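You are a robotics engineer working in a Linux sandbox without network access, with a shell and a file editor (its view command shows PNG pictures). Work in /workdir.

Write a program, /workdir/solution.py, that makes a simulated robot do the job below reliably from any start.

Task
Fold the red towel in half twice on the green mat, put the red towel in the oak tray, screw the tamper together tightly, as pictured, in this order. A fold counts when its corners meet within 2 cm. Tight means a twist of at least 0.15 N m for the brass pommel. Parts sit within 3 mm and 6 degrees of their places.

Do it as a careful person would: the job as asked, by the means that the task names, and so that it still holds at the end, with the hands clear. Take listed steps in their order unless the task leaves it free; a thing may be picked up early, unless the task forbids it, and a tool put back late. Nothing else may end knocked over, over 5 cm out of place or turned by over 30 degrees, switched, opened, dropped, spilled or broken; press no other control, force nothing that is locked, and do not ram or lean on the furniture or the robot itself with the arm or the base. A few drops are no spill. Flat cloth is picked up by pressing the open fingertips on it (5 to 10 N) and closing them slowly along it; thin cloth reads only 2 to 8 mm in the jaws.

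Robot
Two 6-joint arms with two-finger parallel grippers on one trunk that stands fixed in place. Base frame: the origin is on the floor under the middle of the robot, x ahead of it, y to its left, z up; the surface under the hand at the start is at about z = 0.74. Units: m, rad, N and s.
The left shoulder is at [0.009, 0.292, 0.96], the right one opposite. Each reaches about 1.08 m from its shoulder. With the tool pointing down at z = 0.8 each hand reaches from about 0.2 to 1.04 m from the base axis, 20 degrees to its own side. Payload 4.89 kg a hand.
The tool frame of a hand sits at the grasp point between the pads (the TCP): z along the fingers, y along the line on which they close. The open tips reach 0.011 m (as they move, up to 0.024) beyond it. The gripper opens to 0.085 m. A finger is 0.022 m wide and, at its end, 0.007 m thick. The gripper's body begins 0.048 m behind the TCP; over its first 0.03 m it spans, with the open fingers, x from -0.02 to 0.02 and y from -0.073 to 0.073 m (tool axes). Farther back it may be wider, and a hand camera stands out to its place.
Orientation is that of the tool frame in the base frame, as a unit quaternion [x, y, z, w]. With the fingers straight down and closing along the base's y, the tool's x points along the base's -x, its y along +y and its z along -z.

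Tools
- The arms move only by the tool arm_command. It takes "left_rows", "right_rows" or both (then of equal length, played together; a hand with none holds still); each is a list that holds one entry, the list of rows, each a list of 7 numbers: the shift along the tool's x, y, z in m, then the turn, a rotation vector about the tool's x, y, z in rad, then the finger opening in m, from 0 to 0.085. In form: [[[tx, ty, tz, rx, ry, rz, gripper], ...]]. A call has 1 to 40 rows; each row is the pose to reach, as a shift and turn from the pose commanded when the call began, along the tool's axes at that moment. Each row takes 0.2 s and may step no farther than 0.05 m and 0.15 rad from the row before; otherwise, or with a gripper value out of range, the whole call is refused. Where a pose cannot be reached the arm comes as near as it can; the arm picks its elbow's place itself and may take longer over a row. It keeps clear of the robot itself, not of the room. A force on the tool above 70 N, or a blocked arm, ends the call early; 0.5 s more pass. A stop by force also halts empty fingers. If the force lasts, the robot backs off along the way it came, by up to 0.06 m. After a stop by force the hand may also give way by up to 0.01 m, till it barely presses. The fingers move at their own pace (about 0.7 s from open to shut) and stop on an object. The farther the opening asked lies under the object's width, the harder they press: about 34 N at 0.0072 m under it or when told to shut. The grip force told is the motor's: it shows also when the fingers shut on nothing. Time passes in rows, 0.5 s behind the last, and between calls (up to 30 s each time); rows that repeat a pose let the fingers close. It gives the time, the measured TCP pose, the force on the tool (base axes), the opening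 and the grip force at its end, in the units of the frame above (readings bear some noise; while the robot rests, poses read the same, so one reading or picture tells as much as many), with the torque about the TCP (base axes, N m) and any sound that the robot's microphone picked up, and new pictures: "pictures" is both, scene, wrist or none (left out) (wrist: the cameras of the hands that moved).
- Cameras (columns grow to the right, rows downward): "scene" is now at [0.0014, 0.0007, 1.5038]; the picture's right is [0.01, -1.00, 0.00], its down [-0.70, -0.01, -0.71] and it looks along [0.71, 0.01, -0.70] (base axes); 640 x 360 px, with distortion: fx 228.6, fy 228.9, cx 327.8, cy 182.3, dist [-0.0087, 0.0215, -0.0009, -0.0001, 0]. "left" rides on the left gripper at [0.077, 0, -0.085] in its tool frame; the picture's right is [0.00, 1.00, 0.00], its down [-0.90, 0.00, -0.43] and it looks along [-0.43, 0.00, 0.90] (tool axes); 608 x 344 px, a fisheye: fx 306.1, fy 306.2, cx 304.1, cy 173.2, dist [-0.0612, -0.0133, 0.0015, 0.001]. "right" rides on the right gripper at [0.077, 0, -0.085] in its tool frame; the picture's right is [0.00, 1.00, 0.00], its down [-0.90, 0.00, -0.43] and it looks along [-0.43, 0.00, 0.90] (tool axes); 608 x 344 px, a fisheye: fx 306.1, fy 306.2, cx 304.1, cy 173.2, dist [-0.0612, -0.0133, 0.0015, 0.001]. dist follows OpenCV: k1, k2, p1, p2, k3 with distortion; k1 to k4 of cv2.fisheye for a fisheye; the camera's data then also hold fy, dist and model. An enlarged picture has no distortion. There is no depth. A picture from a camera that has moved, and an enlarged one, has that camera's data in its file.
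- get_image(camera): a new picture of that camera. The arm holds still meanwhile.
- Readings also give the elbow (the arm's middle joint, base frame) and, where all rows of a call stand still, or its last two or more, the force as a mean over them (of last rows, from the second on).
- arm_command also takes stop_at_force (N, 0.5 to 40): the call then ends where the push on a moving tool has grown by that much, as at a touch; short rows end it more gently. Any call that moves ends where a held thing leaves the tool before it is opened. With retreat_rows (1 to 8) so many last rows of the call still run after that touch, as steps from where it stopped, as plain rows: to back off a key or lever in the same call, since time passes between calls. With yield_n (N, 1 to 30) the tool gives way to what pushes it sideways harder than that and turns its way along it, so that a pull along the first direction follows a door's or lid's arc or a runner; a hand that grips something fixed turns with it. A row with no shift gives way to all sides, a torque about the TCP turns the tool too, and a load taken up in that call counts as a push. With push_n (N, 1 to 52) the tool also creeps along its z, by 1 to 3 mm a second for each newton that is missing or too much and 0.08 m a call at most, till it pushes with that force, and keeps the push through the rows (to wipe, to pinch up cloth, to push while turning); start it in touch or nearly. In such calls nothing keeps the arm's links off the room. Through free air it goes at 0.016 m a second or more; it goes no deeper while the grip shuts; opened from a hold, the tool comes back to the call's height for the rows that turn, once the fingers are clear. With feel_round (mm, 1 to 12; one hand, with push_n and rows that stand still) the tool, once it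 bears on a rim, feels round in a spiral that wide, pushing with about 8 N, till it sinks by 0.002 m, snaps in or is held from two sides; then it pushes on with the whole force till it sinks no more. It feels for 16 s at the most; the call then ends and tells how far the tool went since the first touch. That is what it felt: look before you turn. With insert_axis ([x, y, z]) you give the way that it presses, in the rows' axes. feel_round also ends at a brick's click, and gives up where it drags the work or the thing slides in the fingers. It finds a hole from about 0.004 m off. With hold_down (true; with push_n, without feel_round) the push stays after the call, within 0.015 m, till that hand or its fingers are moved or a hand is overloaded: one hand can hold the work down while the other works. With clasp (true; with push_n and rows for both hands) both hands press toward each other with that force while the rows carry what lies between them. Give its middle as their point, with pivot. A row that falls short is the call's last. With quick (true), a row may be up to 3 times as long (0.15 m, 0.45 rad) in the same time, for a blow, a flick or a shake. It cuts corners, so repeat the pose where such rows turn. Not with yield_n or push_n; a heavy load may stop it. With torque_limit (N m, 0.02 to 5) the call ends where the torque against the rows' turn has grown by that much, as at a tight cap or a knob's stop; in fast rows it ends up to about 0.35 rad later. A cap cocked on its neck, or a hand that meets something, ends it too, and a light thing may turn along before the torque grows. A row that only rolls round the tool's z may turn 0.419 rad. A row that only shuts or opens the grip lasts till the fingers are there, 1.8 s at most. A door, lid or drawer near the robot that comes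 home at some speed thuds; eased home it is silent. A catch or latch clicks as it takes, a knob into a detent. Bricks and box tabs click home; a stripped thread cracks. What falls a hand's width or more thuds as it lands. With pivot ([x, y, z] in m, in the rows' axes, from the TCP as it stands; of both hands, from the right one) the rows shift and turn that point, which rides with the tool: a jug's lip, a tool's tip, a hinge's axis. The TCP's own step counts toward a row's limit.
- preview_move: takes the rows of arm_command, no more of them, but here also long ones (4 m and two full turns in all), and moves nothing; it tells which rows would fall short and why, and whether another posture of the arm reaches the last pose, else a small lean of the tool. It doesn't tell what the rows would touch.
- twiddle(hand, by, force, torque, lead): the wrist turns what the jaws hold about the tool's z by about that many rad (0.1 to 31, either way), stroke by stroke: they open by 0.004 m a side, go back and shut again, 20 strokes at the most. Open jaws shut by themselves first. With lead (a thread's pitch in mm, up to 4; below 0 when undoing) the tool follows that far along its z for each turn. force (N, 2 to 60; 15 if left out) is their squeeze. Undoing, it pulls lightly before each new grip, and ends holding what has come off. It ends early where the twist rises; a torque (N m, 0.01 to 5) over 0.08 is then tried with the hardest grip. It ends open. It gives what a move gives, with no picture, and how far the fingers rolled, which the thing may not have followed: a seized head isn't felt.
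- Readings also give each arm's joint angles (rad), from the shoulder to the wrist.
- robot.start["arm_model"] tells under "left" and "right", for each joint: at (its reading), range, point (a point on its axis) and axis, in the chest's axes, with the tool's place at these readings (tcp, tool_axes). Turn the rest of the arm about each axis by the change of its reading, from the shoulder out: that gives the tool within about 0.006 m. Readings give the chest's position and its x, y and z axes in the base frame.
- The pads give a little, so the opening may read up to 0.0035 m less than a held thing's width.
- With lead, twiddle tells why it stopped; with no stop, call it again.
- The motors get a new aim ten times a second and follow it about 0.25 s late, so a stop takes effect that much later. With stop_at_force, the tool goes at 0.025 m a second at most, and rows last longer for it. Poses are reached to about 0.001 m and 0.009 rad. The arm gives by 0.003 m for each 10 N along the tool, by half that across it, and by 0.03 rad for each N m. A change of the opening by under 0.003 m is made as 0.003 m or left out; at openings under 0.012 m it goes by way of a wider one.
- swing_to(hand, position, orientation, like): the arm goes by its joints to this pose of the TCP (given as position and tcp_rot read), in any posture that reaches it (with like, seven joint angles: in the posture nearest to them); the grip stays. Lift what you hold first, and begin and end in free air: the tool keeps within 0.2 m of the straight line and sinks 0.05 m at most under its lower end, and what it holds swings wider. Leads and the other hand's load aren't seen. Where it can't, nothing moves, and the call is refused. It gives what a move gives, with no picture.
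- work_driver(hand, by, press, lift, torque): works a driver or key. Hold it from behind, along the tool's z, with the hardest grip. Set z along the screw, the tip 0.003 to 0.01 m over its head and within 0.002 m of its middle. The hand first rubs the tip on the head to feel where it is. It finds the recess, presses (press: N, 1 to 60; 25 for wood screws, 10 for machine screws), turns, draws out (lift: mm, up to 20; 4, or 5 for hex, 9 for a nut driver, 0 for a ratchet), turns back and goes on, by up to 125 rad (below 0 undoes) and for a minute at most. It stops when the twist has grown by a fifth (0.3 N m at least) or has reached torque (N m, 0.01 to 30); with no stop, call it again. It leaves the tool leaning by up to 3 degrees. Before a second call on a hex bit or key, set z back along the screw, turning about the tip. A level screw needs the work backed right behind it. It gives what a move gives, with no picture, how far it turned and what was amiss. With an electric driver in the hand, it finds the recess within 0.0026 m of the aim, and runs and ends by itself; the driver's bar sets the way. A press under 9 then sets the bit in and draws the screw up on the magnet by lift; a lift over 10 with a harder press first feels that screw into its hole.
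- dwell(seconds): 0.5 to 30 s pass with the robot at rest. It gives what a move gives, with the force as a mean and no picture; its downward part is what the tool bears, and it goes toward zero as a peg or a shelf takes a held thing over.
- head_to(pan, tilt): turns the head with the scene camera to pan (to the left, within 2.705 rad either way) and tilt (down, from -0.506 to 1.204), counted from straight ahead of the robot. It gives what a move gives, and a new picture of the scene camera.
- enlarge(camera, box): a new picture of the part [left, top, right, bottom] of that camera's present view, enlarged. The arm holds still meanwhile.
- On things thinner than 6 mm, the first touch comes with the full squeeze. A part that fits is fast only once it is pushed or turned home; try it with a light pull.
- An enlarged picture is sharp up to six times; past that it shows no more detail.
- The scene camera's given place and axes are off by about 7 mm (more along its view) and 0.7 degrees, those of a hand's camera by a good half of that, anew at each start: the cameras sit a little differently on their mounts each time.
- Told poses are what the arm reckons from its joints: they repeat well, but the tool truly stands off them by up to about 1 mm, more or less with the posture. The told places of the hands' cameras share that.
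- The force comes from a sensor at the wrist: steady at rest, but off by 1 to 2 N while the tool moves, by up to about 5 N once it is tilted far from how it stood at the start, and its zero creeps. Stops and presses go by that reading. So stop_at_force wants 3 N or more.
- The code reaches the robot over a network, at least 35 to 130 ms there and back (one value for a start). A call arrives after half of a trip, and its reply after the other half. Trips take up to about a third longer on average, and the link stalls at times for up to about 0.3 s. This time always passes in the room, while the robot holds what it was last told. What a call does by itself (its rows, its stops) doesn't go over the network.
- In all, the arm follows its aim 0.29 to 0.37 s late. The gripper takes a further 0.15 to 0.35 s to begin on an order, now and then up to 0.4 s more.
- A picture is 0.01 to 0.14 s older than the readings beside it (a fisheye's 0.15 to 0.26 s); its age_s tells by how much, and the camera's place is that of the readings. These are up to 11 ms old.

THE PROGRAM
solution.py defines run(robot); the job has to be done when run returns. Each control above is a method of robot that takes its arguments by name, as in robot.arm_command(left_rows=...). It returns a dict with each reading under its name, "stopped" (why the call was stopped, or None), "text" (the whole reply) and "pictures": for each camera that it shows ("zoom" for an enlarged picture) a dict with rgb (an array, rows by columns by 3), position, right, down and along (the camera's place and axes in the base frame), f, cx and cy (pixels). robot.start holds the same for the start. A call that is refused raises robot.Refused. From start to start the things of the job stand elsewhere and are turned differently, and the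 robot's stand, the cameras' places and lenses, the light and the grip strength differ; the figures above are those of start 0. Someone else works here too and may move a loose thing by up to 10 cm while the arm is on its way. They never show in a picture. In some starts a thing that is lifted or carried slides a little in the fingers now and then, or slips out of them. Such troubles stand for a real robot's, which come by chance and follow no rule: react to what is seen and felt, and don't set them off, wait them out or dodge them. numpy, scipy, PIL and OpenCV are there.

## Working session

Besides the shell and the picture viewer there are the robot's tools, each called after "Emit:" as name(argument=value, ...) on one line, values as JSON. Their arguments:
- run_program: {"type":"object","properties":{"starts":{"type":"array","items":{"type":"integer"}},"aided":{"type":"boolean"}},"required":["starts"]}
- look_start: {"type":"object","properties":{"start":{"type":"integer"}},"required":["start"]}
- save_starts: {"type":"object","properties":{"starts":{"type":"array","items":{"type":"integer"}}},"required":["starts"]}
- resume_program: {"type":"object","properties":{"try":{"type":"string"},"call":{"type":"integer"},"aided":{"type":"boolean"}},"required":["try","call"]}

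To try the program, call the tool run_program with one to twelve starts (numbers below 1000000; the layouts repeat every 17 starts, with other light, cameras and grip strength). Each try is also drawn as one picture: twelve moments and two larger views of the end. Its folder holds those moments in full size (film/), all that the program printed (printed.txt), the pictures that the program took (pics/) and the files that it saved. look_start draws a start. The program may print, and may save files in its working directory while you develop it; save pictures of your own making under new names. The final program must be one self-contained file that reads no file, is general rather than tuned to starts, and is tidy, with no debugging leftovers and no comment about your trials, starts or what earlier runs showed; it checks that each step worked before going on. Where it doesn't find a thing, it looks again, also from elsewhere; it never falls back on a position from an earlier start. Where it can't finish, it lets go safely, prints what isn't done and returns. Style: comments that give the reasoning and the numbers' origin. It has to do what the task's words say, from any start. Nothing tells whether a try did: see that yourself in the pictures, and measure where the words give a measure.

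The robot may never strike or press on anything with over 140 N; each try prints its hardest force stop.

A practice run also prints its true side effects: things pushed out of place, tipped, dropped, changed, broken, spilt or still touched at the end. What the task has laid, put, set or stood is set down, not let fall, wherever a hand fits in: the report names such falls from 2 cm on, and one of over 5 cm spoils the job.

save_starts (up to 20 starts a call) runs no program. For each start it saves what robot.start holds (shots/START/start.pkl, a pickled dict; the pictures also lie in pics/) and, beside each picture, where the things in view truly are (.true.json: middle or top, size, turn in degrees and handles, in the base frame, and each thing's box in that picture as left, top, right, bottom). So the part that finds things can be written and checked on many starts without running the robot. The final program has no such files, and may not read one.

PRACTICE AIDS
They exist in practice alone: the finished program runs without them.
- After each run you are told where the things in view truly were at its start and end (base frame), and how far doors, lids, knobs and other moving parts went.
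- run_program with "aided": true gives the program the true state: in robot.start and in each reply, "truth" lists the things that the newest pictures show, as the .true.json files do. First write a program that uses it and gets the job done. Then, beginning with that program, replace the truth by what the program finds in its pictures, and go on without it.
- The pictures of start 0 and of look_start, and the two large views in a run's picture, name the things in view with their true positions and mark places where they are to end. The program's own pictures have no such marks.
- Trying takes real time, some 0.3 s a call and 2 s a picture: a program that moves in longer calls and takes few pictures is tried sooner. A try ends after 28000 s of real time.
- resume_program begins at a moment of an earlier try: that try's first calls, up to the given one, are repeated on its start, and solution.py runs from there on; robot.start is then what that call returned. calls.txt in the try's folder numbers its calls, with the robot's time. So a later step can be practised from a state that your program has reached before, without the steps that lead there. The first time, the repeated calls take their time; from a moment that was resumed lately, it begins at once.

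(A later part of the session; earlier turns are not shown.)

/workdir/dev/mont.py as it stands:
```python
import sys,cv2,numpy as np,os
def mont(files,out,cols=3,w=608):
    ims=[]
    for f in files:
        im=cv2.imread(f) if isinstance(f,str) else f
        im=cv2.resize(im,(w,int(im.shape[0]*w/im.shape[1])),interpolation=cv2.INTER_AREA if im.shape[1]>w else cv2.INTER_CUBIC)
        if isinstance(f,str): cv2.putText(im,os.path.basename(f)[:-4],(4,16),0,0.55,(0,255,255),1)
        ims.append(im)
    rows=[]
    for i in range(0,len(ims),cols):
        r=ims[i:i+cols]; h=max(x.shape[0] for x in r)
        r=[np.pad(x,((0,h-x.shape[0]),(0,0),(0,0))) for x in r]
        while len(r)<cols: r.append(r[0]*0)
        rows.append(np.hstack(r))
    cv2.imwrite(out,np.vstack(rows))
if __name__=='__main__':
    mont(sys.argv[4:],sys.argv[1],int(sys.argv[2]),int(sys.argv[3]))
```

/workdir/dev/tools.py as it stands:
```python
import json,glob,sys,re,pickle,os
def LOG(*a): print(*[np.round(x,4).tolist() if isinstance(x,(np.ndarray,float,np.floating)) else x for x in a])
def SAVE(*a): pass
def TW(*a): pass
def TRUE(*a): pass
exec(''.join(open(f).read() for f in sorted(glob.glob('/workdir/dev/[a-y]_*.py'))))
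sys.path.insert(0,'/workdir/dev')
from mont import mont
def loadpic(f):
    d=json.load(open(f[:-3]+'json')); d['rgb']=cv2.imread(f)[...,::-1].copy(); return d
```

```bash
cd /workdir; head -c 9000 runs/007_start0/log.txt | cut -c1-260; for s in 1 2 3 4 5 6 7; do grep -E "^(rim|mat|mount)" runs/007_start$s/log.txt | cut -c1-150; done; python3 dev/mont.py m.png 6 330 runs/007_start[0-3]/d*top.jpg
```

```text
[0s/0] start [[0.696, -0.089, 0.743], [0.788, -0.161, 0.748], [0.823, -0.126, 0.743], [0.709, 0.045, 0.743]] 0.23 | [0.555, 0.079, 1.008] 85.0 [0.68, -0.384, 0.968] 85.0  
rim [146, 142, 145, 142, 160, 156] [0.176, 0.537, 1.016]
mat [0.795, -0.044] [0.3, 0.43] -0.005 front -0.176 true {'name': 'green mat', 'top': [0.795, -0.045, 0.742], 'size': [0.424, 0.294], 'yaw': -90.0}
mount [0.792, 0.243, 2.319, 4.378, 3.237, 1.941] [-4.084, 3.925, 9.107, -6.05, 6.912, 3.305]
[14s/28] look [[0.696, -0.089, 0.743], [0.788, -0.161, 0.748], [0.823, -0.126, 0.743], [0.709, 0.045, 0.743]] 0.23 | [0.75, -0.024, 1.048] 85.0 [0.734, -0.334, 0.938] 40.6  
box [0.131, 0.262] 0.04 area 0.253 fill 0.619
pair [0.711, 0.047] [0.823, -0.126] 1.0 1.0 hem 0.17399999499320984 score 3.359 cost -0.764 [np.float64(-1.74), np.float64(1.19)]
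[20s/39] down [[0.696, -0.089, 0.743], [0.789, -0.162, 0.747], [0.82, -0.128, 0.746], [0.709, 0.045, 0.743]] 0.23 | [0.719, 0.045, 0.745] 35.5 [0.816, -0.123, 0.745] 35.5  
[23s/52] shut [[0.696, -0.089, 0.743], [0.788, -0.162, 0.747], [0.816, -0.125, 0.742], [0.712, 0.044, 0.742]] 0.22 | [0.719, 0.045, 0.746] 0.4 [0.815, -0.122, 0.744] 0.0  
[24s/59] up [[0.696, -0.089, 0.743], [0.788, -0.162, 0.747], [0.822, -0.128, 0.753], [0.711, 0.045, 0.743]] 0.23 | [0.718, 0.046, 0.762] 0.4 [0.815, -0.123, 0.761] 0.0 STOP 
[27s/73] lifted [[0.741, 0.079, 0.847], [0.784, 0.039, 0.765], [0.739, 0.08, 0.858], [0.674, 0.099, 1.027]] 0.15 | [0.736, 0.063, 1.102] 0.4 [0.735, -0.126, 1.102] 0.0  
[33s/95] taut [[0.748, 0.212, 0.847], [0.764, 0.165, 0.764], [0.747, 0.212, 0.858], [0.667, 0.218, 1.03]] 0.14 | [0.737, 0.193, 1.102] 0.4 [0.735, -0.257, 1.102] 0.0  
one hand left
[45s/133] look [[0.742, 0.099, 0.743], [0.767, 0.077, 0.743], [0.748, 0.098, 0.743], [0.637, 0.071, 0.742]] 0.24 | [0.751, -0.024, 1.048] 85.0 [0.734, -0.333, 0.938] 40.2  
box [0.194, 0.152] 0.186 area 0.254 fill 0.722
pair [0.814, 0.136] [0.642, 0.077] 0.0 1.0 hem -0.1809999942779541 score 2.24 cost 0.413 [np.float64(-0.84), np.float64(-0.96)]
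[52s/146] down [[0.743, 0.099, 0.743], [0.767, 0.077, 0.743], [0.748, 0.099, 0.743], [0.637, 0.072, 0.742]] 0.24 | [0.803, 0.126, 0.746] 50.3 [0.65, 0.08, 0.776] 34.7  SHORT
    TEXT clock: 51.7
left_position: [0.8032, 0.1265, 0.7697]
left_tcp_rot: [0.406, 0.914, -0.001, 0.0]
left_wrist_force: [0.8, 0.0, 1.4]
left_torque: [-0.03, 0.1, 0.03]
left_width: 0.0503
left_grip_force: 0.3
left_joint angles: [0.208, 0.955, 0.0, 1.133, 2.087, 1.569, -0.628]
left_elbow: [0.398, 0.342, 1.204
[55s/161] shut [[0.743, 0.1, 0.743], [0.767, 0.077, 0.743], [0.752, 0.112, 0.743], [0.64, 0.085, 0.743]] 0.25 | [0.802, 0.126, 0.748] 2.7 [0.649, 0.08, 0.765] 0.0  
[56s/168] up [[0.746, 0.099, 0.743], [0.767, 0.077, 0.743], [0.756, 0.119, 0.744], [0.64, 0.085, 0.743]] 0.25 | [0.803, 0.126, 0.765] 2.3 [0.649, 0.08, 0.784] 0.0  
[61s/195] lifted [[0.679, 0.055, 0.82], [0.769, -0.006, 0.958], [0.751, 0.077, 1.056], [0.779, 0.051, 0.87]] 0.13 | [0.735, 0.045, 1.103] 2.3 [0.737, -0.108, 1.101] 0.0  
[68s/224] taut [[0.677, 0.201, 0.82], [0.769, 0.139, 0.958], [0.752, 0.224, 1.056], [0.776, 0.201, 0.869]] 0.13 | [0.736, 0.192, 1.102] 2.3 [0.738, -0.255, 1.101] 0.0  
one hand left
[81s/283] look [[0.766, -0.09, 0.764], [0.795, 0.083, 0.743], [0.724, 0.118, 0.743], [0.774, 0.036, 0.743]] 0.25 | [0.75, -0.024, 1.048] 85.0 [0.733, -0.334, 0.938] 40.2  
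box [0.137, 0.235] -0.114 area 0.272 fill 0.708
pair [0.727, 0.12] [0.775, -0.095] 1.0 1.0 hem 0.06499999761581421 score 3.336 cost -0.922 [np.float64(-0.94), np.float64(2.74)]
[88s/295] down [[0.768, -0.1, 0.743], [0.795, 0.083, 0.743], [0.723, 0.118, 0.743], [0.774, 0.036, 0.743]] 0.25 | [0.733, 0.124, 0.745] 35.1 [0.779, -0.087, 0.745] 34.7  
[95s/332] shut [[0.771, -0.085, 0.743], [0.795, 0.083, 0.743], [0.729, 0.122, 0.743], [0.774, 0.036, 0.743]] 0.25 | [0.735, 0.126, 0.747] 2.3 [0.779, -0.085, 0.744] 4.7  
[97s/342] up [[0.776, -0.087, 0.753], [0.795, 0.083, 0.743], [0.72, 0.124, 0.748], [0.774, 0.036, 0.743]] 0.25 | [0.733, 0.124, 0.763] 2.3 [0.778, -0.087, 0.761] 1.6  
[101s/360] lifted [[0.734, -0.131, 1.094], [0.732, 0.043, 0.919], [0.721, 0.081, 1.092], [0.755, -0.127, 0.882]] 0.16 | [0.735, 0.073, 1.102] 2.3 [0.735, -0.137, 1.102] 1.6  
[106s/382] taut [[0.733, -0.234, 1.094], [0.726, 0.037, 0.965], [0.722, 0.185, 1.103], [0.738, -0.094, 0.926]] 0.14 | [0.735, 0.177, 1.102] 2.3 [0.734, -0.24, 1.102] 1.6 STOP 
span 0.418 length 0.174
[111s/405] laid [[0.843, -0.22, 0.745], [0.694, 0.045, 0.747], [0.832, 0.169, 0.754], [0.65, -0.112, 0.743]] 0.57 | [0.846, 0.162, 0.753] 2.3 [0.844, -0.227, 0.753] 1.6  
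[117s/421] look [[0.842, -0.238, 0.75], [0.694, 0.045, 0.747], [0.833, 0.178, 0.757], [0.65, -0.112, 0.743]] 0.6 | [0.751, -0.024, 1.048] 85.0 [0.734, -0.333, 0.938] 39.8  
box [0.215, 0.424] -0.003 area 0.644 fill 0.594
pair [0.847, 0.181] [0.651, -0.111] 0.0 1.0 hem 0.5659999847412109 score 5.199 cost -0.806 [np.float64(-2.75), np.float64(1.68)]
[123s/432] down [[0.842, -0.238, 0.75], [0.694, 0.045, 0.747], [0.832, 0.174, 0.761], [0.649, -0.113, 0.743]] 0.6 | [0.854, 0.167, 0.745] 49.9 [0.659, -0.111, 0.745] 34.7  
[131s/456] shut [[0.842, -0.229, 0.746], [0.696, 0.048, 0.745], [0.847, 0.161, 0.762], [0.66, -0.112, 0.743]] 0.58 | [0.855, 0.164, 0.745] 2.3 [0.661, -0.11, 0.744] 2.0  
[132s/463] up [[0.834, -0.227, 0.746], [0.696, 0.048, 0.747], [0.846, 0.163, 0.778], [0.659, -0.112, 0.759]] 0.58 | [0.853, 0.167, 0.761] 2.3 [0.659, -0.11, 0.76] 1.6  
[135s/475] lifted [[0.723, -0.225, 0.887], [0.734, 0.118, 0.875], [0.736, 0.127, 1.119], [0.733, -0.2, 1.1]] 0.17 | [0.736, 0.134, 1.102] 2.0 [0.734, -0.197, 1.102] 1.6  
[137s/481] taut [[0.725, -0.226, 0.886], [0.723, 0.112, 0.877], [0.736, 0.134, 1.117], [0.732, -0.21, 1.101]] 0.1 | [0.736, 0.144, 1.102] 2.0 [0.733, -0.208, 1.103] 1.6 STOP 
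span 0.352 length 0.228
[142s/502] laid [[0.69, -0.227, 0.754], [0.678, 0.123, 0.744], [0.9, 0.132, 0.768], [0.897, -0.21, 0.75]] 0.93 | [0.9, 0.142, 0.753] 2.3 [0.898, -0.208, 0.752] 1.6  
[148s/518] look [[0.689, -0.227, 0.753], [0.678, 0.123, 0.744], [0.92, 0.131, 0.743], [0.91, -0.207, 0.752]] 0.97 | [0.751, -0.024, 1.048] 85.0 [0.733, -0.333, 0.939] 40.2  
box [0.249, 0.366] 0.005 area 1.045 fill 0.962
[152s/527] down [[0.689, -0.227, 0.753], [0.678, 0.123, 0.744], [0.92, 0.131, 0.743], [0.91, -0.207, 0.752]] 0.97 | [0.916, 0.127, 0.746] 35.1 [0.908, -0.216, 0.745] 34.7  
[155s/540] shut [[0.689, -0.227, 0.753], [0.68, 0.123, 0.744], [0.918, 0.129, 0.742], [0.913, -0.208, 0.755]] 0.97 | [0.916, 0.126, 0.744] 0.0 [0.907, -0.214, 0.744] 1.6  
[157s/547] up [[0.689, -0.227, 0.753], [0.68, 0.123, 0.744], [0.921, 0.13, 0.743], [0.913, -0.209, 0.771]] 0.98 | [0.916, 0.127, 0.76] 0.0 [0.908, -0.215, 0.761] 1.6  
[160s/564] fold1 [[0.684, -0.227, 0.743], [0.685, 0.123, 0.745], [0.903, 0.037, 0.743], [0.692, -0.216, 0.764]] 0.61 | [0.683, 0.122, 0.754] 0.0 [0.692, -0.224, 0.754] 1.6  
[166s/580] look [[0.687, -0.227, 0.752], [0.685, 0.123, 0.745], [0.903, 0.037, 0.743], [0.696, -0.226, 0.774]] 0.61 | [0.749, -0.024, 1.048] 85.0 [0.733, -0.333, 0.938] 39.8  
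[173s/591] down [[0.687, -0.227, 0.752], [0.685, 0.123, 0.745], [0.903, 0.037, 0.743], [0.697, -0.226, 0.774]] 0.61 | [0.737, 0.376, 0.968] 85.0 [0.745, -0.229, 0.745] 39.8  
[180s/619] shut [[0.687, -0.227, 0.752], [0.685, 0.121, 0.745], [0.9, 0.036, 0.743], [0.715, -0.25, 0.772]] 0.61 | [0.737, 0.376, 0.968] 85.0 [0.746, -0.229, 0.746] 7.4  
[182s/626] up [[0.688, -0.228, 0.753], [0.685, 0.12, 0.745], [0.9, 0.036, 0.743], [0.695, -0.239, 0.771]] 0.6 | [0.737, 0.376, 0.968] 85.0 [0.744, -0.229, 0.763] 2.0  
[187s/643] fold2 [[0.789, -0.044, 0.774], [0.685, 0.12, 0.744], [0.901, 0.042, 0.743], [0.79, 0.095, 0.748]] 0.37 | [0.737, 0.376, 0.968] 85.0 [0.795, 0.081, 0.755] 2.0  
[194s/660] look [[0.789, -0.047, 0.774], [0.685, 0.12, 0.744], [0.901, 0.042, 0.743], [0.787, 0.098, 0.746]] 0.37 | [0.751, -0.023, 1.049] 85.0 [0.732, -0.331, 0.938] 40.2  
[198s/671] down [[0.79, -0.044, 0.775], [0.685, 0.12, 0.744], [0.901, 0.042, 0.743], [0.787, 0.097, 0.745]] 0.37 | [0.79, 0.076, 0.746] 49.9 [0.732, -0.331, 0.938] 40.2  
[207s/712] shut [[0.794, -0.022, 0.771], [0.693, 0.122, 0.744], [0.898, 0.048, 0.743], [0.787, 0.077, 0.744]] 0.32 | [0.79, 0.075, 0.746] 3.9 [0.732, -0.331, 0.938] 40.2  
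[208s/720] up [[0.79, -0.024, 0.772], [0.7, 0.123, 0.744], [0.898, 0.051, 0.755], [0.787, 0.078, 0.76]] 0.31 | [0.79, 0.076, 0.763] 3.5 [0.732, -0.331, 0.938] 40.2  
[210s/731] stack up [[0.849, 0.007, 0.863], [0.771, 0.07, 0.875], [0.862, -0.026, 0.926], [0.785, 0.018, 0.969]] 0.14 | [0.788, 0.015, 0.971] 3.5 [0.732, -0.331, 0.938] 40.2  
[214s/749] over tray [[0.699, 0.254, 0.85], [0.74, 0.322, 0.869], [0.647, 0.236, 0.905], [0.682, 0.307, 0.959]] 0.12 | [0.68, 0.306, 0.962] 3.5 [0.732, -0.331, 0.938] 40.2  
[218s/773] in tray [[0.741, 0.242, 0.752], [0.811, 0.333, 0.747], [0.828, 0.21, 0.781], [0.857, 0.307, 0.756]] 0.24 | [0.855, 0.306, 0.76] 3.5 [0.732, -0.331, 0.938] 40.2  
[225s/788] end
rim [135, 125, 140, 114, 148, 145] [0.288, 0.669, 1.087]
mat [0.845, 0.003] [0.298, 0.429] 0.002 front -0.175 true {'name': 'green mat', 'top': [0.845, 0.005, 0.742], 'size': [0.424, 0.294], 'yaw': -90.0}
mount [-4.918, 4.095, -0.723, 9.456, 3.048, 5.926] [-5.978, -1.345, 2.941, 3.101, 5.408, 3.954]
rim [147, 149, 148, 147, 160, 157] [0.206, 0.453, 0.872]
mat [0.845, 0.006] [0.298, 0.428] -0.003 front -0.175 true {'name': 'green mat', 'top': [0.845, 0.005, 0.742], 'size': [0.424, 0.294], 'yaw': -90.0}
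mount [-4.054, 1.991, 4.468, -7.544, -2.208, 0.967] [-2.228, 0.115, -0.121, -6.508, -2.794, 4.502]
rim [147, 80, 141, 139, 150, 160] [0.239, 0.606, 1.023]
mat [0.746, -0.096] [0.299, 0.43] -0.002 front -0.176 true {'name': 'green mat', 'top': [0.745, -0.095, 0.742], 'size': [0.424, 0.294], 'yaw': -90.0}
mount [-5.555, -2.473, 0.869, 0.195, 1.807, -1.929] [3.814, 2.517, -5.103, -3.939, -2.375, 1.584]
rim [123, 118, 135, 130, 141, 135] [0.203, 0.659, 1.226]
mat [0.794, -0.045] [0.301, 0.432] 0.005 front -0.176 true {'name': 'green mat', 'top': [0.795, -0.045, 0.742], 'size': [0.424, 0.294], 'yaw': -90.0}
mount [-6.24, -0.216, -3.174, -2.833, 0.17, -3.847] [-3.04, -2.04, -6.826, 0.813, -5.1, -8.929]
rim [148, 142, 145, 142, 154, 159] [0.196, 0.519, 1.415]
mat [0.745, 0.006] [0.299, 0.429] -0.004 front -0.175 true {'name': 'green mat', 'top': [0.745, 0.005, 0.742], 'size': [0.424, 0.294], 'yaw': -90.0}
mount [-1.192, 5.916, -4.71, -6.436, -1.146, -0.341] [-3.761, 3.392, 1.523, -7.608, -4.556, -4.408]
rim [152, 145, 146, 140, 160, 154] [0.173, 0.502, 0.989]
mat [0.844, 0.006] [0.301, 0.431] -0.004 front -0.176 true {'name': 'green mat', 'top': [0.845, 0.005, 0.742], 'size': [0.424, 0.294], 'yaw': -90.0}
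mount [1.648, 5.881, -4.682, 3.514, 8.817, -0.28] [4.615, -0.541, -5.046, -5.896, 4.784, -0.047]
rim [146, 144, 138, 140, 155, 156] [0.211, 0.509, 0.944]
mat [0.745, 0.004] [0.301, 0.431] 0.007 front -0.175 true {'name': 'green mat', 'top': [0.745, 0.005, 0.742], 'size': [0.424, 0.294], 'yaw': -90.0}
mount [1.97, 0.16, -6.658, -4.315, -1.181, -11.152] [0.596, 2.801, 0.373, -6.088, -0.646, -16.195]
```

View /workdir/m.png

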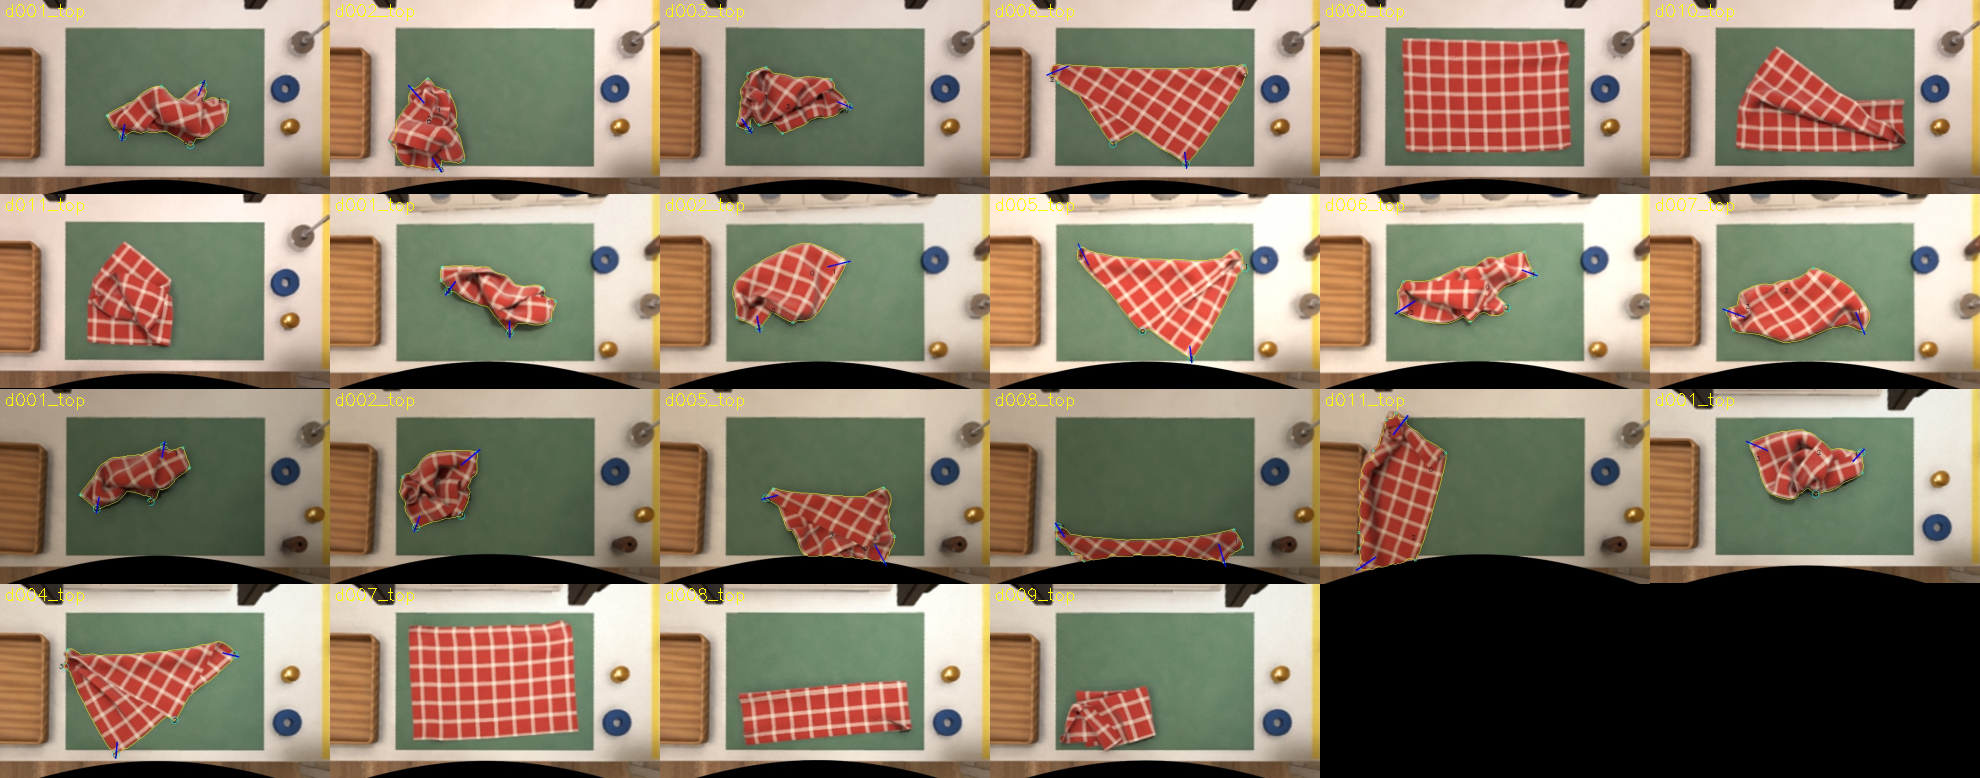

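```bash
cd /workdir; cat > dev/pinches.py <<'EOF'
import sys,re,glob,ast,numpy as np
def parse(l):
    m=re.match(r'\[(\d+)s/\d+\] ([a-z0-9 ]+?) (\[\[.*?\]\]) ([\d.]+) \| (\[.*?\]) ([\d.]+) (\[.*?\]) ([\d.]+)(.*)',l)
    if not m: return None
    return dict(t=int(m[1]),tag=m[2],C=np.array(ast.literal_eval(m[3])),open=float(m[4]),tip=[np.array(ast.literal_eval(m[5])),np.array(ast.literal_eval(m[7]))],w=[float(m[6]),float(m[8])],rest=m[9].strip())
if __name__=='__main__':
  for d in sorted(glob.glob(sys.argv[1])):
    L=[x for x in map(parse,open(d+'/log.txt')) if x]
    for i,x in enumerate(L):
        if x['tag']=='down' and i+3<len(L):
            s=f"{d[-7:]} t={x['t']:3d} "
            for h in (0,1):
                if x['tip'][h][2]>0.8: s+=' '*58; continue
                k=np.linalg.norm(x['C'][:,:2]-x['tip'][h][:2],axis=1).argmin()
                dd=lambda y:np.linalg.norm(y['C'][k]-y['tip'][h])*1000
                s+=f"| gap{x['w'][h]:3.0f} c{k} d{dd(x):4.0f} z{x['C'][k,2]*1000-742:3.0f} tz{x['tip'][h][2]*1000-742:3.0f}>{L[i+1]['tip'][h][2]*1000-742:2.0f} w{L[i+1]['w'][h]:5.1f}{L[i+2]['w'][h]:5.1f}{L[i+3]['w'][h]:5.1f} d{dd(L[i+3]):4.0f} "
            print(s,L[i+1]['t']-x['t'],x['rest'],L[i+2]['rest'],L[i+3]['rest'])
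EOF
python3 dev/pinches.py 'runs/007*'; grep -h span runs/007*/log.txt | tr '\n' ';'; grep -n "" runs/007_start0/calls.txt | sed -n 5,14p | cut -c1-200
```

```text
_start0 t= 20 | gap 36 c3 d  10 z  1 tz  3> 4 w  0.4  0.4  0.4 d 104 | gap 36 c2 d   6 z  4 tz  3> 2 w  0.0  0.0  0.0 d 319  3  STOP 
_start0 t= 52 | gap 50 c1 d  61 z  1 tz  4> 6 w  2.7  2.3  2.3 d 157 | gap 35 c3 d  37 z  0 tz 34>23 w  0.0  0.0  0.0 d 284  3 SHORT  
_start0 t= 88 | gap 35 c2 d  12 z  1 tz  3> 5 w  2.3  2.3  2.3 d  19 | gap 35 c0 d  17 z  1 tz  3> 2 w  4.7  1.6  1.6 d  10  7   
_start0 t=123 | gap 50 c2 d  28 z 19 tz  3> 3 w  2.3  2.3  2.0 d  18 | gap 35 c3 d  10 z  1 tz  3> 2 w  2.0  1.6  1.6 d   4  8   
_start0 t=152 | gap 35 c2 d   6 z  1 tz  4> 2 w  0.0  0.0  0.0 d 236 | gap 35 c3 d  12 z 10 tz  3> 2 w  1.6  1.6  1.6 d  13  3   
_start0 t=173                                                           | gap 40 c3 d  56 z 32 tz  3> 4 w  7.4  2.0  2.0 d  16  7   
_start0 t=198 | gap 50 c3 d  21 z  3 tz  4> 4 w  3.9  3.5  3.5 d   5                                                            9   
_start1 t= 20 | gap 36 c3 d   9 z  1 tz  3> 2 w  2.1  2.1  2.1 d  96 | gap 35 c0 d  15 z 13 tz  4> 4 w  0.0  0.0  0.0 d 265  3   
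_start1 t= 52 | gap 35 c3 d   8 z  2 tz  3> 0 w  2.1  2.1  2.1 d   1 | gap 50 c1 d  19 z  1 tz  5> 4 w  3.1  2.3  2.3 d  28  7   
_start1 t= 84 | gap 50 c3 d  17 z 15 tz  3> 1 w  1.6  1.6  1.6 d  14 | gap 35 c2 d   9 z  1 tz  3> 2 w  0.0  0.0  0.0 d 493  4  STOP 
_start1 t=115 | gap 50 c3 d  34 z 32 tz  4> 0 w  2.9  2.9  2.9 d  23 | gap 35 c1 d   6 z  2 tz  3> 3 w  0.0  0.0  0.0 d 482  8   
_start1 t=150 | gap 50 c0 d   8 z  1 tz  3> 4 w  2.1  2.1  2.1 d 164 | gap 50 c1 d  25 z  1 tz  3> 4 w  5.2  2.3  2.3 d  26  7   
_start2 t= 20 | gap 35 c3 d   9 z  1 tz  3> 3 w  4.0  3.2  3.2 d  93 | gap 35 c2 d  11 z  1 tz 10> 6 w  0.0  0.0  0.0 d 275  7   
_start2 t= 56 | gap 35 c3 d  10 z  1 tz  3> 1 w  1.2  1.2  1.2 d   5 | gap 50 c1 d  75 z  1 tz  7> 6 w  4.8  2.4  2.4 d 180  8   
_start2 t= 89 | gap 35 c3 d   8 z 11 tz  3> 1 w  1.6  1.6  1.2 d   9 | gap 50 c0 d  37 z 14 tz  4> 2 w  2.7  2.7  2.7 d  98  8   
_start2 t=122 | gap 35 c3 d  16 z 15 tz  3> 3 w  1.2  1.2  1.2 d   9 | gap 50 c1 d  46 z  1 tz  4> 2 w  2.0  1.6  1.2 d  61  8   
_start2 t=155                                                                                                                      3 SHORT  SHORT
_start3 t= 18 | gap 50 c3 d  29 z  1 tz  4> 2 w  2.4  2.4  2.4 d  32 | gap 35 c1 d   2 z  4 tz  6> 6 w  2.0  1.5  1.5 d  11  3   
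_start3 t= 46 | gap 35 c0 d  14 z  0 tz  3> 1 w  1.5  1.5  1.5 d   1 | gap 35 c1 d   7 z  1 tz  3> 2 w  2.0  2.0  1.5 d   2  4   
_start3 t= 71 | gap 35 c0 d  11 z 14 tz  3> 2 w  4.8  1.5  1.5 d   6 | gap 35 c1 d  12 z 12 tz  3> 2 w  3.6  1.5  2.0 d   9  7   
_start3 t= 96                                                           | gap 40 c1 d  57 z 19 tz  3> 3 w  4.8  2.4  2.4 d  41  8   
_start3 t=120 | gap 50 c3 d  39 z  1 tz  3> 3 w  2.4  2.4  2.4 d 241                                                            3   
_start4 t= 21 | gap 50 c3 d  39 z  1 tz  2> 2 w  4.1  3.2  3.2 d  91 | gap 35 c1 d   6 z  3 tz  3> 2 w  3.2  1.5  1.5 d   6  7   
_start4 t= 51 | gap 35 c0 d   5 z  1 tz  3> 1 w  0.0  0.0  0.0 d 437 | gap 50 c1 d  29 z  5 tz  3> 4 w  2.8  2.4  2.4 d  20  3   
_start4 t= 83 | gap 35 c0 d   8 z  1 tz  3> 1 w  0.0  0.0  0.0 d 302 | gap 36 c1 d  19 z 24 tz  5> 5 w  3.2  2.8  2.8 d  22  3   
_start4 t=113 | gap 50 c3 d  11 z  1 tz  3> 2 w  3.2  2.8  2.8 d  28 | gap 35 c1 d   7 z 11 tz  4> 2 w  1.3  1.3  1.3 d   4  4   
_start4 t=140 | gap 50 c3 d  26 z  1 tz  3> 2 w  3.2  2.8  2.8 d  40 | gap 35 c2 d   7 z  1 tz  3> 1 w  0.0  0.0  0.0 d 374  8  STOP 
_start5 t= 19 | gap 36 c3 d   8 z  2 tz  3> 2 w  0.0  0.0  0.0 d 365 | gap 36 c2 d  11 z  1 tz  3> 2 w  1.9  1.9  1.9 d   4  3   
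_start5 t= 51 | gap 35 c0 d   9 z  1 tz  3> 3 w  1.9  1.9  1.9 d 126 | gap 35 c2 d   9 z  9 tz  4> 3 w  0.0  0.0  0.0 d 379  4   
_start5 t= 83 | gap 50 c0 d  22 z  1 tz  4> 4 w  1.9  1.9  1.9 d  34 | gap 35 c1 d  12 z  2 tz  4> 5 w  1.9  1.9  1.6 d  51  4   
_start5 t=110 | gap 50 c3 d  36 z  1 tz  3> 2 w  4.0  2.9  2.9 d  41 | gap 35 c2 d  16 z 13 tz  3> 2 w  4.8  1.6  1.6 d   8  8   
_start5 t=139 | gap 35 c3 d  60 z  2 tz  3> 2 w  1.9  1.9  1.9 d  30 | gap 35 c2 d  10 z  1 tz  4> 2 w  0.0  0.0  0.0 d 263  3  STOP 
_start5 t=160                                                           | gap 40 c2 d 118 z  1 tz  3> 2 w  3.6  1.9  1.9 d 106  3   
_start5 t=179 | gap 52 c0 d  67 z -1 tz  3> 6 w  3.6  3.2  3.2 d 235                                                            8   
_start6 t= 21 | gap 50 c3 d  14 z  1 tz  3> 2 w  2.4  2.0  2.0 d  63 | gap 35 c1 d   4 z  3 tz  5> 4 w  0.0  0.0  0.0 d 367  7   
_start6 t= 56 | gap 36 c3 d  13 z  2 tz  3> 1 w  0.0  0.0  0.0 d 428 | gap 50 c1 d  31 z  1 tz  5> 4 w  2.4  2.4  2.4 d  32  4   
_start6 t= 90 | gap 36 c3 d   8 z  4 tz  3> 2 w  1.1  1.1  0.0 d 249 | gap 50 c1 d  27 z 14 tz  3> 2 w  3.5  3.3  3.3 d  22  8   STOP
_start6 t=124 | gap 35 c0 d   8 z  1 tz  3> 1 w  0.0  0.0  0.0 d 418 | gap 50 c1 d  32 z  5 tz  6> 8 w  3.3  2.9  2.4 d  17  3   
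_start6 t=154 | gap 50 c3 d  21 z  1 tz  3> 2 w  6.4  2.0  0.0 d 155 | gap 36 c0 d   8 z  1 tz  4> 1 w  0.0  0.0  0.0 d 159  8   STOP
_start7 t= 20 | gap 35 c3 d   6 z  2 tz  3> 1 w  2.0  2.0  2.0 d   1 | gap 36 c0 d   6 z  1 tz  4> 4 w  0.0  0.0  0.0 d 218  3   
_start7 t= 52 | gap 50 c0 d  30 z  1 tz  3> 1 w  9.2  8.8  8.8 d 169 | gap 35 c2 d   7 z  6 tz  3> 1 w  4.4  1.6  1.6 d   6  7   
_start7 t= 86 | gap 36 c0 d   5 z  1 tz  3> 1 w  0.0  0.0  0.0 d 494 | gap 35 c1 d   5 z  4 tz  3> 1 w  1.6  1.2  1.2 d   6  4   
_start7 t=117 | gap 35 c0 d   7 z  1 tz  3> 1 w  1.6  0.0  0.0 d 378 | gap 35 c1 d  11 z 13 tz  3> 2 w  1.2  1.2  1.2 d  12  8  STOP 
span 0.418 length 0.174;span 0.352 length 0.228;span 0.35 length 0.174;span 0.315 length 0.135;span 0.258 length 0.099;span 0.435 length 0.027;span 0.401 length 0.369;span 0.369 length 0.168;span 0.333 length 0.231;span 0.294 length 0.24;span 0.35 length 0.189;span 0.25 length 0.204;span 0.294 length 0.228;span 0.419 length 0.324;span 0.344 length 0.369;span 0.352 length 0.198;5:5 14.5 s get_image
6:6 18.3 s arm_command
7:7 19.7 s arm_command
8:8 23.1 s arm_command
9:9 24.1 s arm_command
10:10 27.1 s arm_command
11:11 33.4 s arm_command
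12:12 35.4 s arm_command
13:13 40.3 s arm_command
14:14 41.9 s arm_command
```

```bash
cd /workdir; ls runs/007_start0/pics | grep png | tr '\n' ' '; grep -n "" runs/007_start0/calls.txt | sed -n 52,66p | cut -c1-100; python3 - <<'EOF'
exec(open('/workdir/dev/tools.py').read())
fs=sorted(glob.glob('/workdir/runs/007_start0/pics/*_left.png')+glob.glob('/workdir/runs/007_start0/pics/*_right.png'))
sel=[f for f in fs if int(os.path.basename(f)[:3]) in (6,9,54,55,56,57,58,59,60,61,62)]
ims=[]
for f in sel:
    im=cv2.imread(f)[20:260,170:440].copy(); cv2.putText(im,os.path.basename(f)[:-4],(4,16),0,0.5,(0,255,255),1); ims.append(im)
mont(ims,'/workdir/m.png',4,460)
EOF
```

```text
000_left.png 000_right.png 000_scene.png 001_left.png 001_right.png 003_left.png 003_right.png 004_left.png 004_right.png 007_left.png 008_left.png 008_right.png 012_left.png 012_right.png 015_scene.png 023_left.png 024_left.png 024_right.png 028_left.png 028_right.png 031_scene.png 039_left.png 040_left.png 040_right.png 045_left.png 045_right.png 048_scene.png 049_zoom.png 055_left.png 056_left.png 056_right.png 061_left.png 061_right.png 063_scene.png 064_zoom.png 070_left.png 071_left.png 071_right.png 075_left.png 075_right.png 076_left.png 076_right.png 081_left.png 083_right.png 087_right.png 088_right.png 093_left.png 094_left.png 098_left.png 101_zoom.png 106_left.png 52:52 147.9 s arm_command
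53:53 148.0 s get_image
54:54 150.8 s arm_command
55:55 152.2 s arm_command
56:56 155.4 s arm_command
57:57 156.6 s arm_command
58:58 160.2 s arm_command
59:59 162.1 s arm_command
60:60 163.3 s arm_command
61:61 166.5 s arm_command
62:62 166.6 s get_image
63:63 169.5 s arm_command
64:64 171.3 s arm_command
65:65 172.8 s arm_command
66:66 180.4 s arm_command
```

View /workdir/m.png

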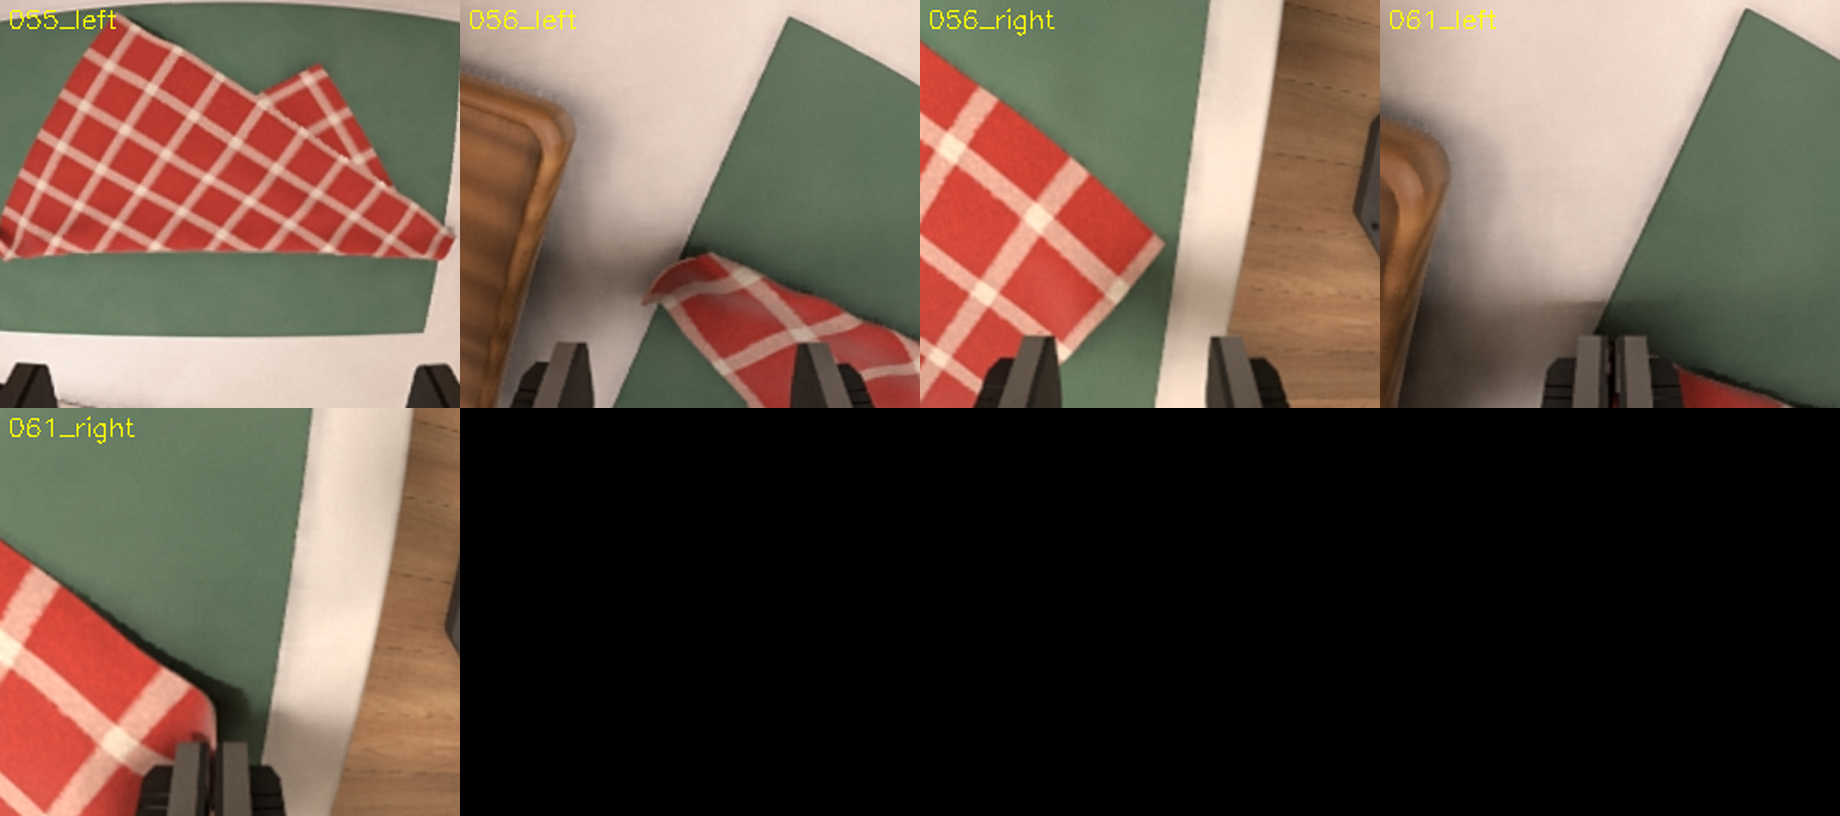

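```bash
cd /workdir; sed -n '/\[6[0-9]s/,$p' runs/007_start3/log.txt | cut -c1-230 | head -20;  python3 - <<'EOF'
exec(open('/workdir/dev/tools.py').read())
d='/workdir/runs/007_start3/'
fs=sorted(glob.glob(d+'pics/*_left.png')+glob.glob(d+'pics/*_right.png'))
print([os.path.basename(f) for f in fs])
ims=[cv2.imread(f)[:,80:-80] for f in sorted(glob.glob(d+'k*.png'))[2:]]
for f in fs:
    if 36<=int(os.path.basename(f)[:3])<=62:
        im=cv2.imread(f)[60:344,120:490].copy(); cv2.putText(im,os.path.basename(f)[:-4],(4,16),0,0.5,(0,255,255),1); ims.append(im)
mont(ims[:16],'/workdir/m.png',4,480)
EOF
```

```text
[61s/250] laid [[0.848, 0.079, 0.749], [0.851, -0.245, 0.751], [0.636, -0.275, 0.743], [0.616, 0.081, 0.743]] 0.95 | [0.849, 0.079, 0.75] 1.5 [0.852, -0.248, 0.752] 1.5  
[67s/265] look [[0.857, 0.084, 0.757], [0.862, -0.245, 0.754], [0.636, -0.275, 0.743], [0.617, 0.081, 0.743]] 0.97 | [0.703, -0.074, 1.05] 84.8 [0.686, -0.386, 0.939] 39.6  
box [0.255, 0.36] 0.048 area 1.043 fill 0.954
[71s/274] down [[0.858, 0.084, 0.756], [0.862, -0.245, 0.754], [0.636, -0.275, 0.743], [0.617, 0.081, 0.743]] 0.97 | [0.858, 0.083, 0.745] 34.8 [0.861, -0.253, 0.745] 34.8  
[78s/305] shut [[0.857, 0.082, 0.75], [0.865, -0.246, 0.747], [0.638, -0.273, 0.743], [0.624, 0.08, 0.743]] 0.98 | [0.858, 0.082, 0.744] 4.8 [0.861, -0.252, 0.744] 3.6  
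[80s/315] up [[0.857, 0.083, 0.766], [0.866, -0.247, 0.764], [0.639, -0.273, 0.743], [0.625, 0.08, 0.743]] 0.98 | [0.858, 0.082, 0.76] 1.5 [0.862, -0.253, 0.761] 1.5  
[83s/332] fold1 [[0.623, 0.076, 0.761], [0.641, -0.261, 0.758], [0.639, -0.273, 0.743], [0.625, 0.08, 0.743]] 0.45 | [0.623, 0.075, 0.755] 1.5 [0.642, -0.269, 0.755] 2.0  
[90s/350] look [[0.632, 0.073, 0.761], [0.639, -0.258, 0.761], [0.638, -0.272, 0.743], [0.625, 0.08, 0.743]] 0.45 | [0.702, -0.078, 1.046] 85.2 [0.686, -0.385, 0.938] 39.9  
[96s/361] down [[0.632, 0.073, 0.761], [0.639, -0.258, 0.761], [0.638, -0.272, 0.743], [0.625, 0.08, 0.743]] 0.45 | [0.686, 0.326, 0.973] 85.2 [0.693, -0.267, 0.745] 39.9  
[104s/395] shut [[0.631, 0.056, 0.758], [0.645, -0.276, 0.762], [0.639, -0.273, 0.743], [0.63, 0.075, 0.743]] 0.43 | [0.686, 0.326, 0.973] 85.2 [0.693, -0.268, 0.745] 4.8  
[105s/403] up [[0.631, 0.054, 0.758], [0.642, -0.273, 0.773], [0.636, -0.278, 0.743], [0.631, 0.074, 0.743]] 0.43 | [0.686, 0.326, 0.973] 85.2 [0.692, -0.267, 0.763] 2.4  
[110s/427] fold2 [[0.632, 0.058, 0.746], [0.624, 0.092, 0.754], [0.62, -0.02, 0.751], [0.631, 0.074, 0.743]] 0.24 | [0.686, 0.326, 0.973] 85.2 [0.663, 0.078, 0.754] 2.4  
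[116s/443] look [[0.632, 0.058, 0.746], [0.626, 0.096, 0.743], [0.619, -0.025, 0.749], [0.631, 0.074, 0.743]] 0.25 | [0.701, -0.076, 1.044] 85.2 [0.686, -0.385, 0.939] 40.5  
[120s/454] down [[0.632, 0.058, 0.746], [0.626, 0.096, 0.743], [0.613, -0.015, 0.758], [0.631, 0.074, 0.743]] 0.25 | [0.67, 0.077, 0.745] 50.3 [0.686, -0.386, 0.939] 40.5  
[123s/466] shut [[0.632, 0.058, 0.746], [0.628, 0.095, 0.752], [0.642, -0.007, 0.766], [0.631, 0.074, 0.743]] 0.24 | [0.67, 0.078, 0.745] 2.4 [0.685, -0.386, 0.939] 40.5  
[124s/472] up [[0.632, 0.058, 0.748], [0.63, 0.096, 0.763], [0.617, -0.006, 0.749], [0.631, 0.074, 0.743]] 0.24 | [0.67, 0.078, 0.763] 2.4 [0.686, -0.386, 0.939] 40.5  
[126s/484] stack up [[0.63, 0.056, 0.755], [0.667, 0.062, 0.972], [0.659, -0.02, 0.868], [0.631, 0.074, 0.743]] 0.16 | [0.674, 0.017, 0.973] 2.4 [0.686, -0.386, 0.939] 40.5  
[130s/501] over tray [[0.632, 0.061, 0.745], [0.646, 0.299, 0.948], [0.571, 0.293, 0.875], [0.631, 0.074, 0.743]] 0.25 | [0.628, 0.24, 0.962] 2.4 [0.686, -0.386, 0.939] 40.5  
[134s/523] in tray [[0.632, 0.066, 0.747], [0.801, 0.269, 0.747], [0.701, 0.266, 0.79], [0.631, 0.074, 0.743]] 0.32 | [0.802, 0.238, 0.76] 2.4 [0.686, -0.386, 0.939] 40.5  
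[140s/539] end [[0.632, 0.066, 0.747], [0.802, 0.273, 0.747], [0.699, 0.267, 0.791], [0.631, 0.074, 0.743]] 0.33 | [0.672, 0.239, 0.968] 85.2 [0.686, -0.386, 0.939] 40.5  
['000_left.png', '000_right.png', '001_left.png', '001_right.png', '003_left.png', '003_right.png', '004_left.png', '004_right.png', '007_left.png', '008_left.png', '008_right.png', '012_left.png', '012_right.png', '022_left.png', '023_left.png', '023_right.png', '027_left.png', '027_right.png', '037_left.png', '038_left.png', '038_right.png', '043_left.png', '043_right.png', '044_left.png', '044_right.png', '050_left.png', '052_right.png', '057_right.png', '058_right.png', '064_left.png', '065_left.png', '069_left.png', '078_left.png']
```

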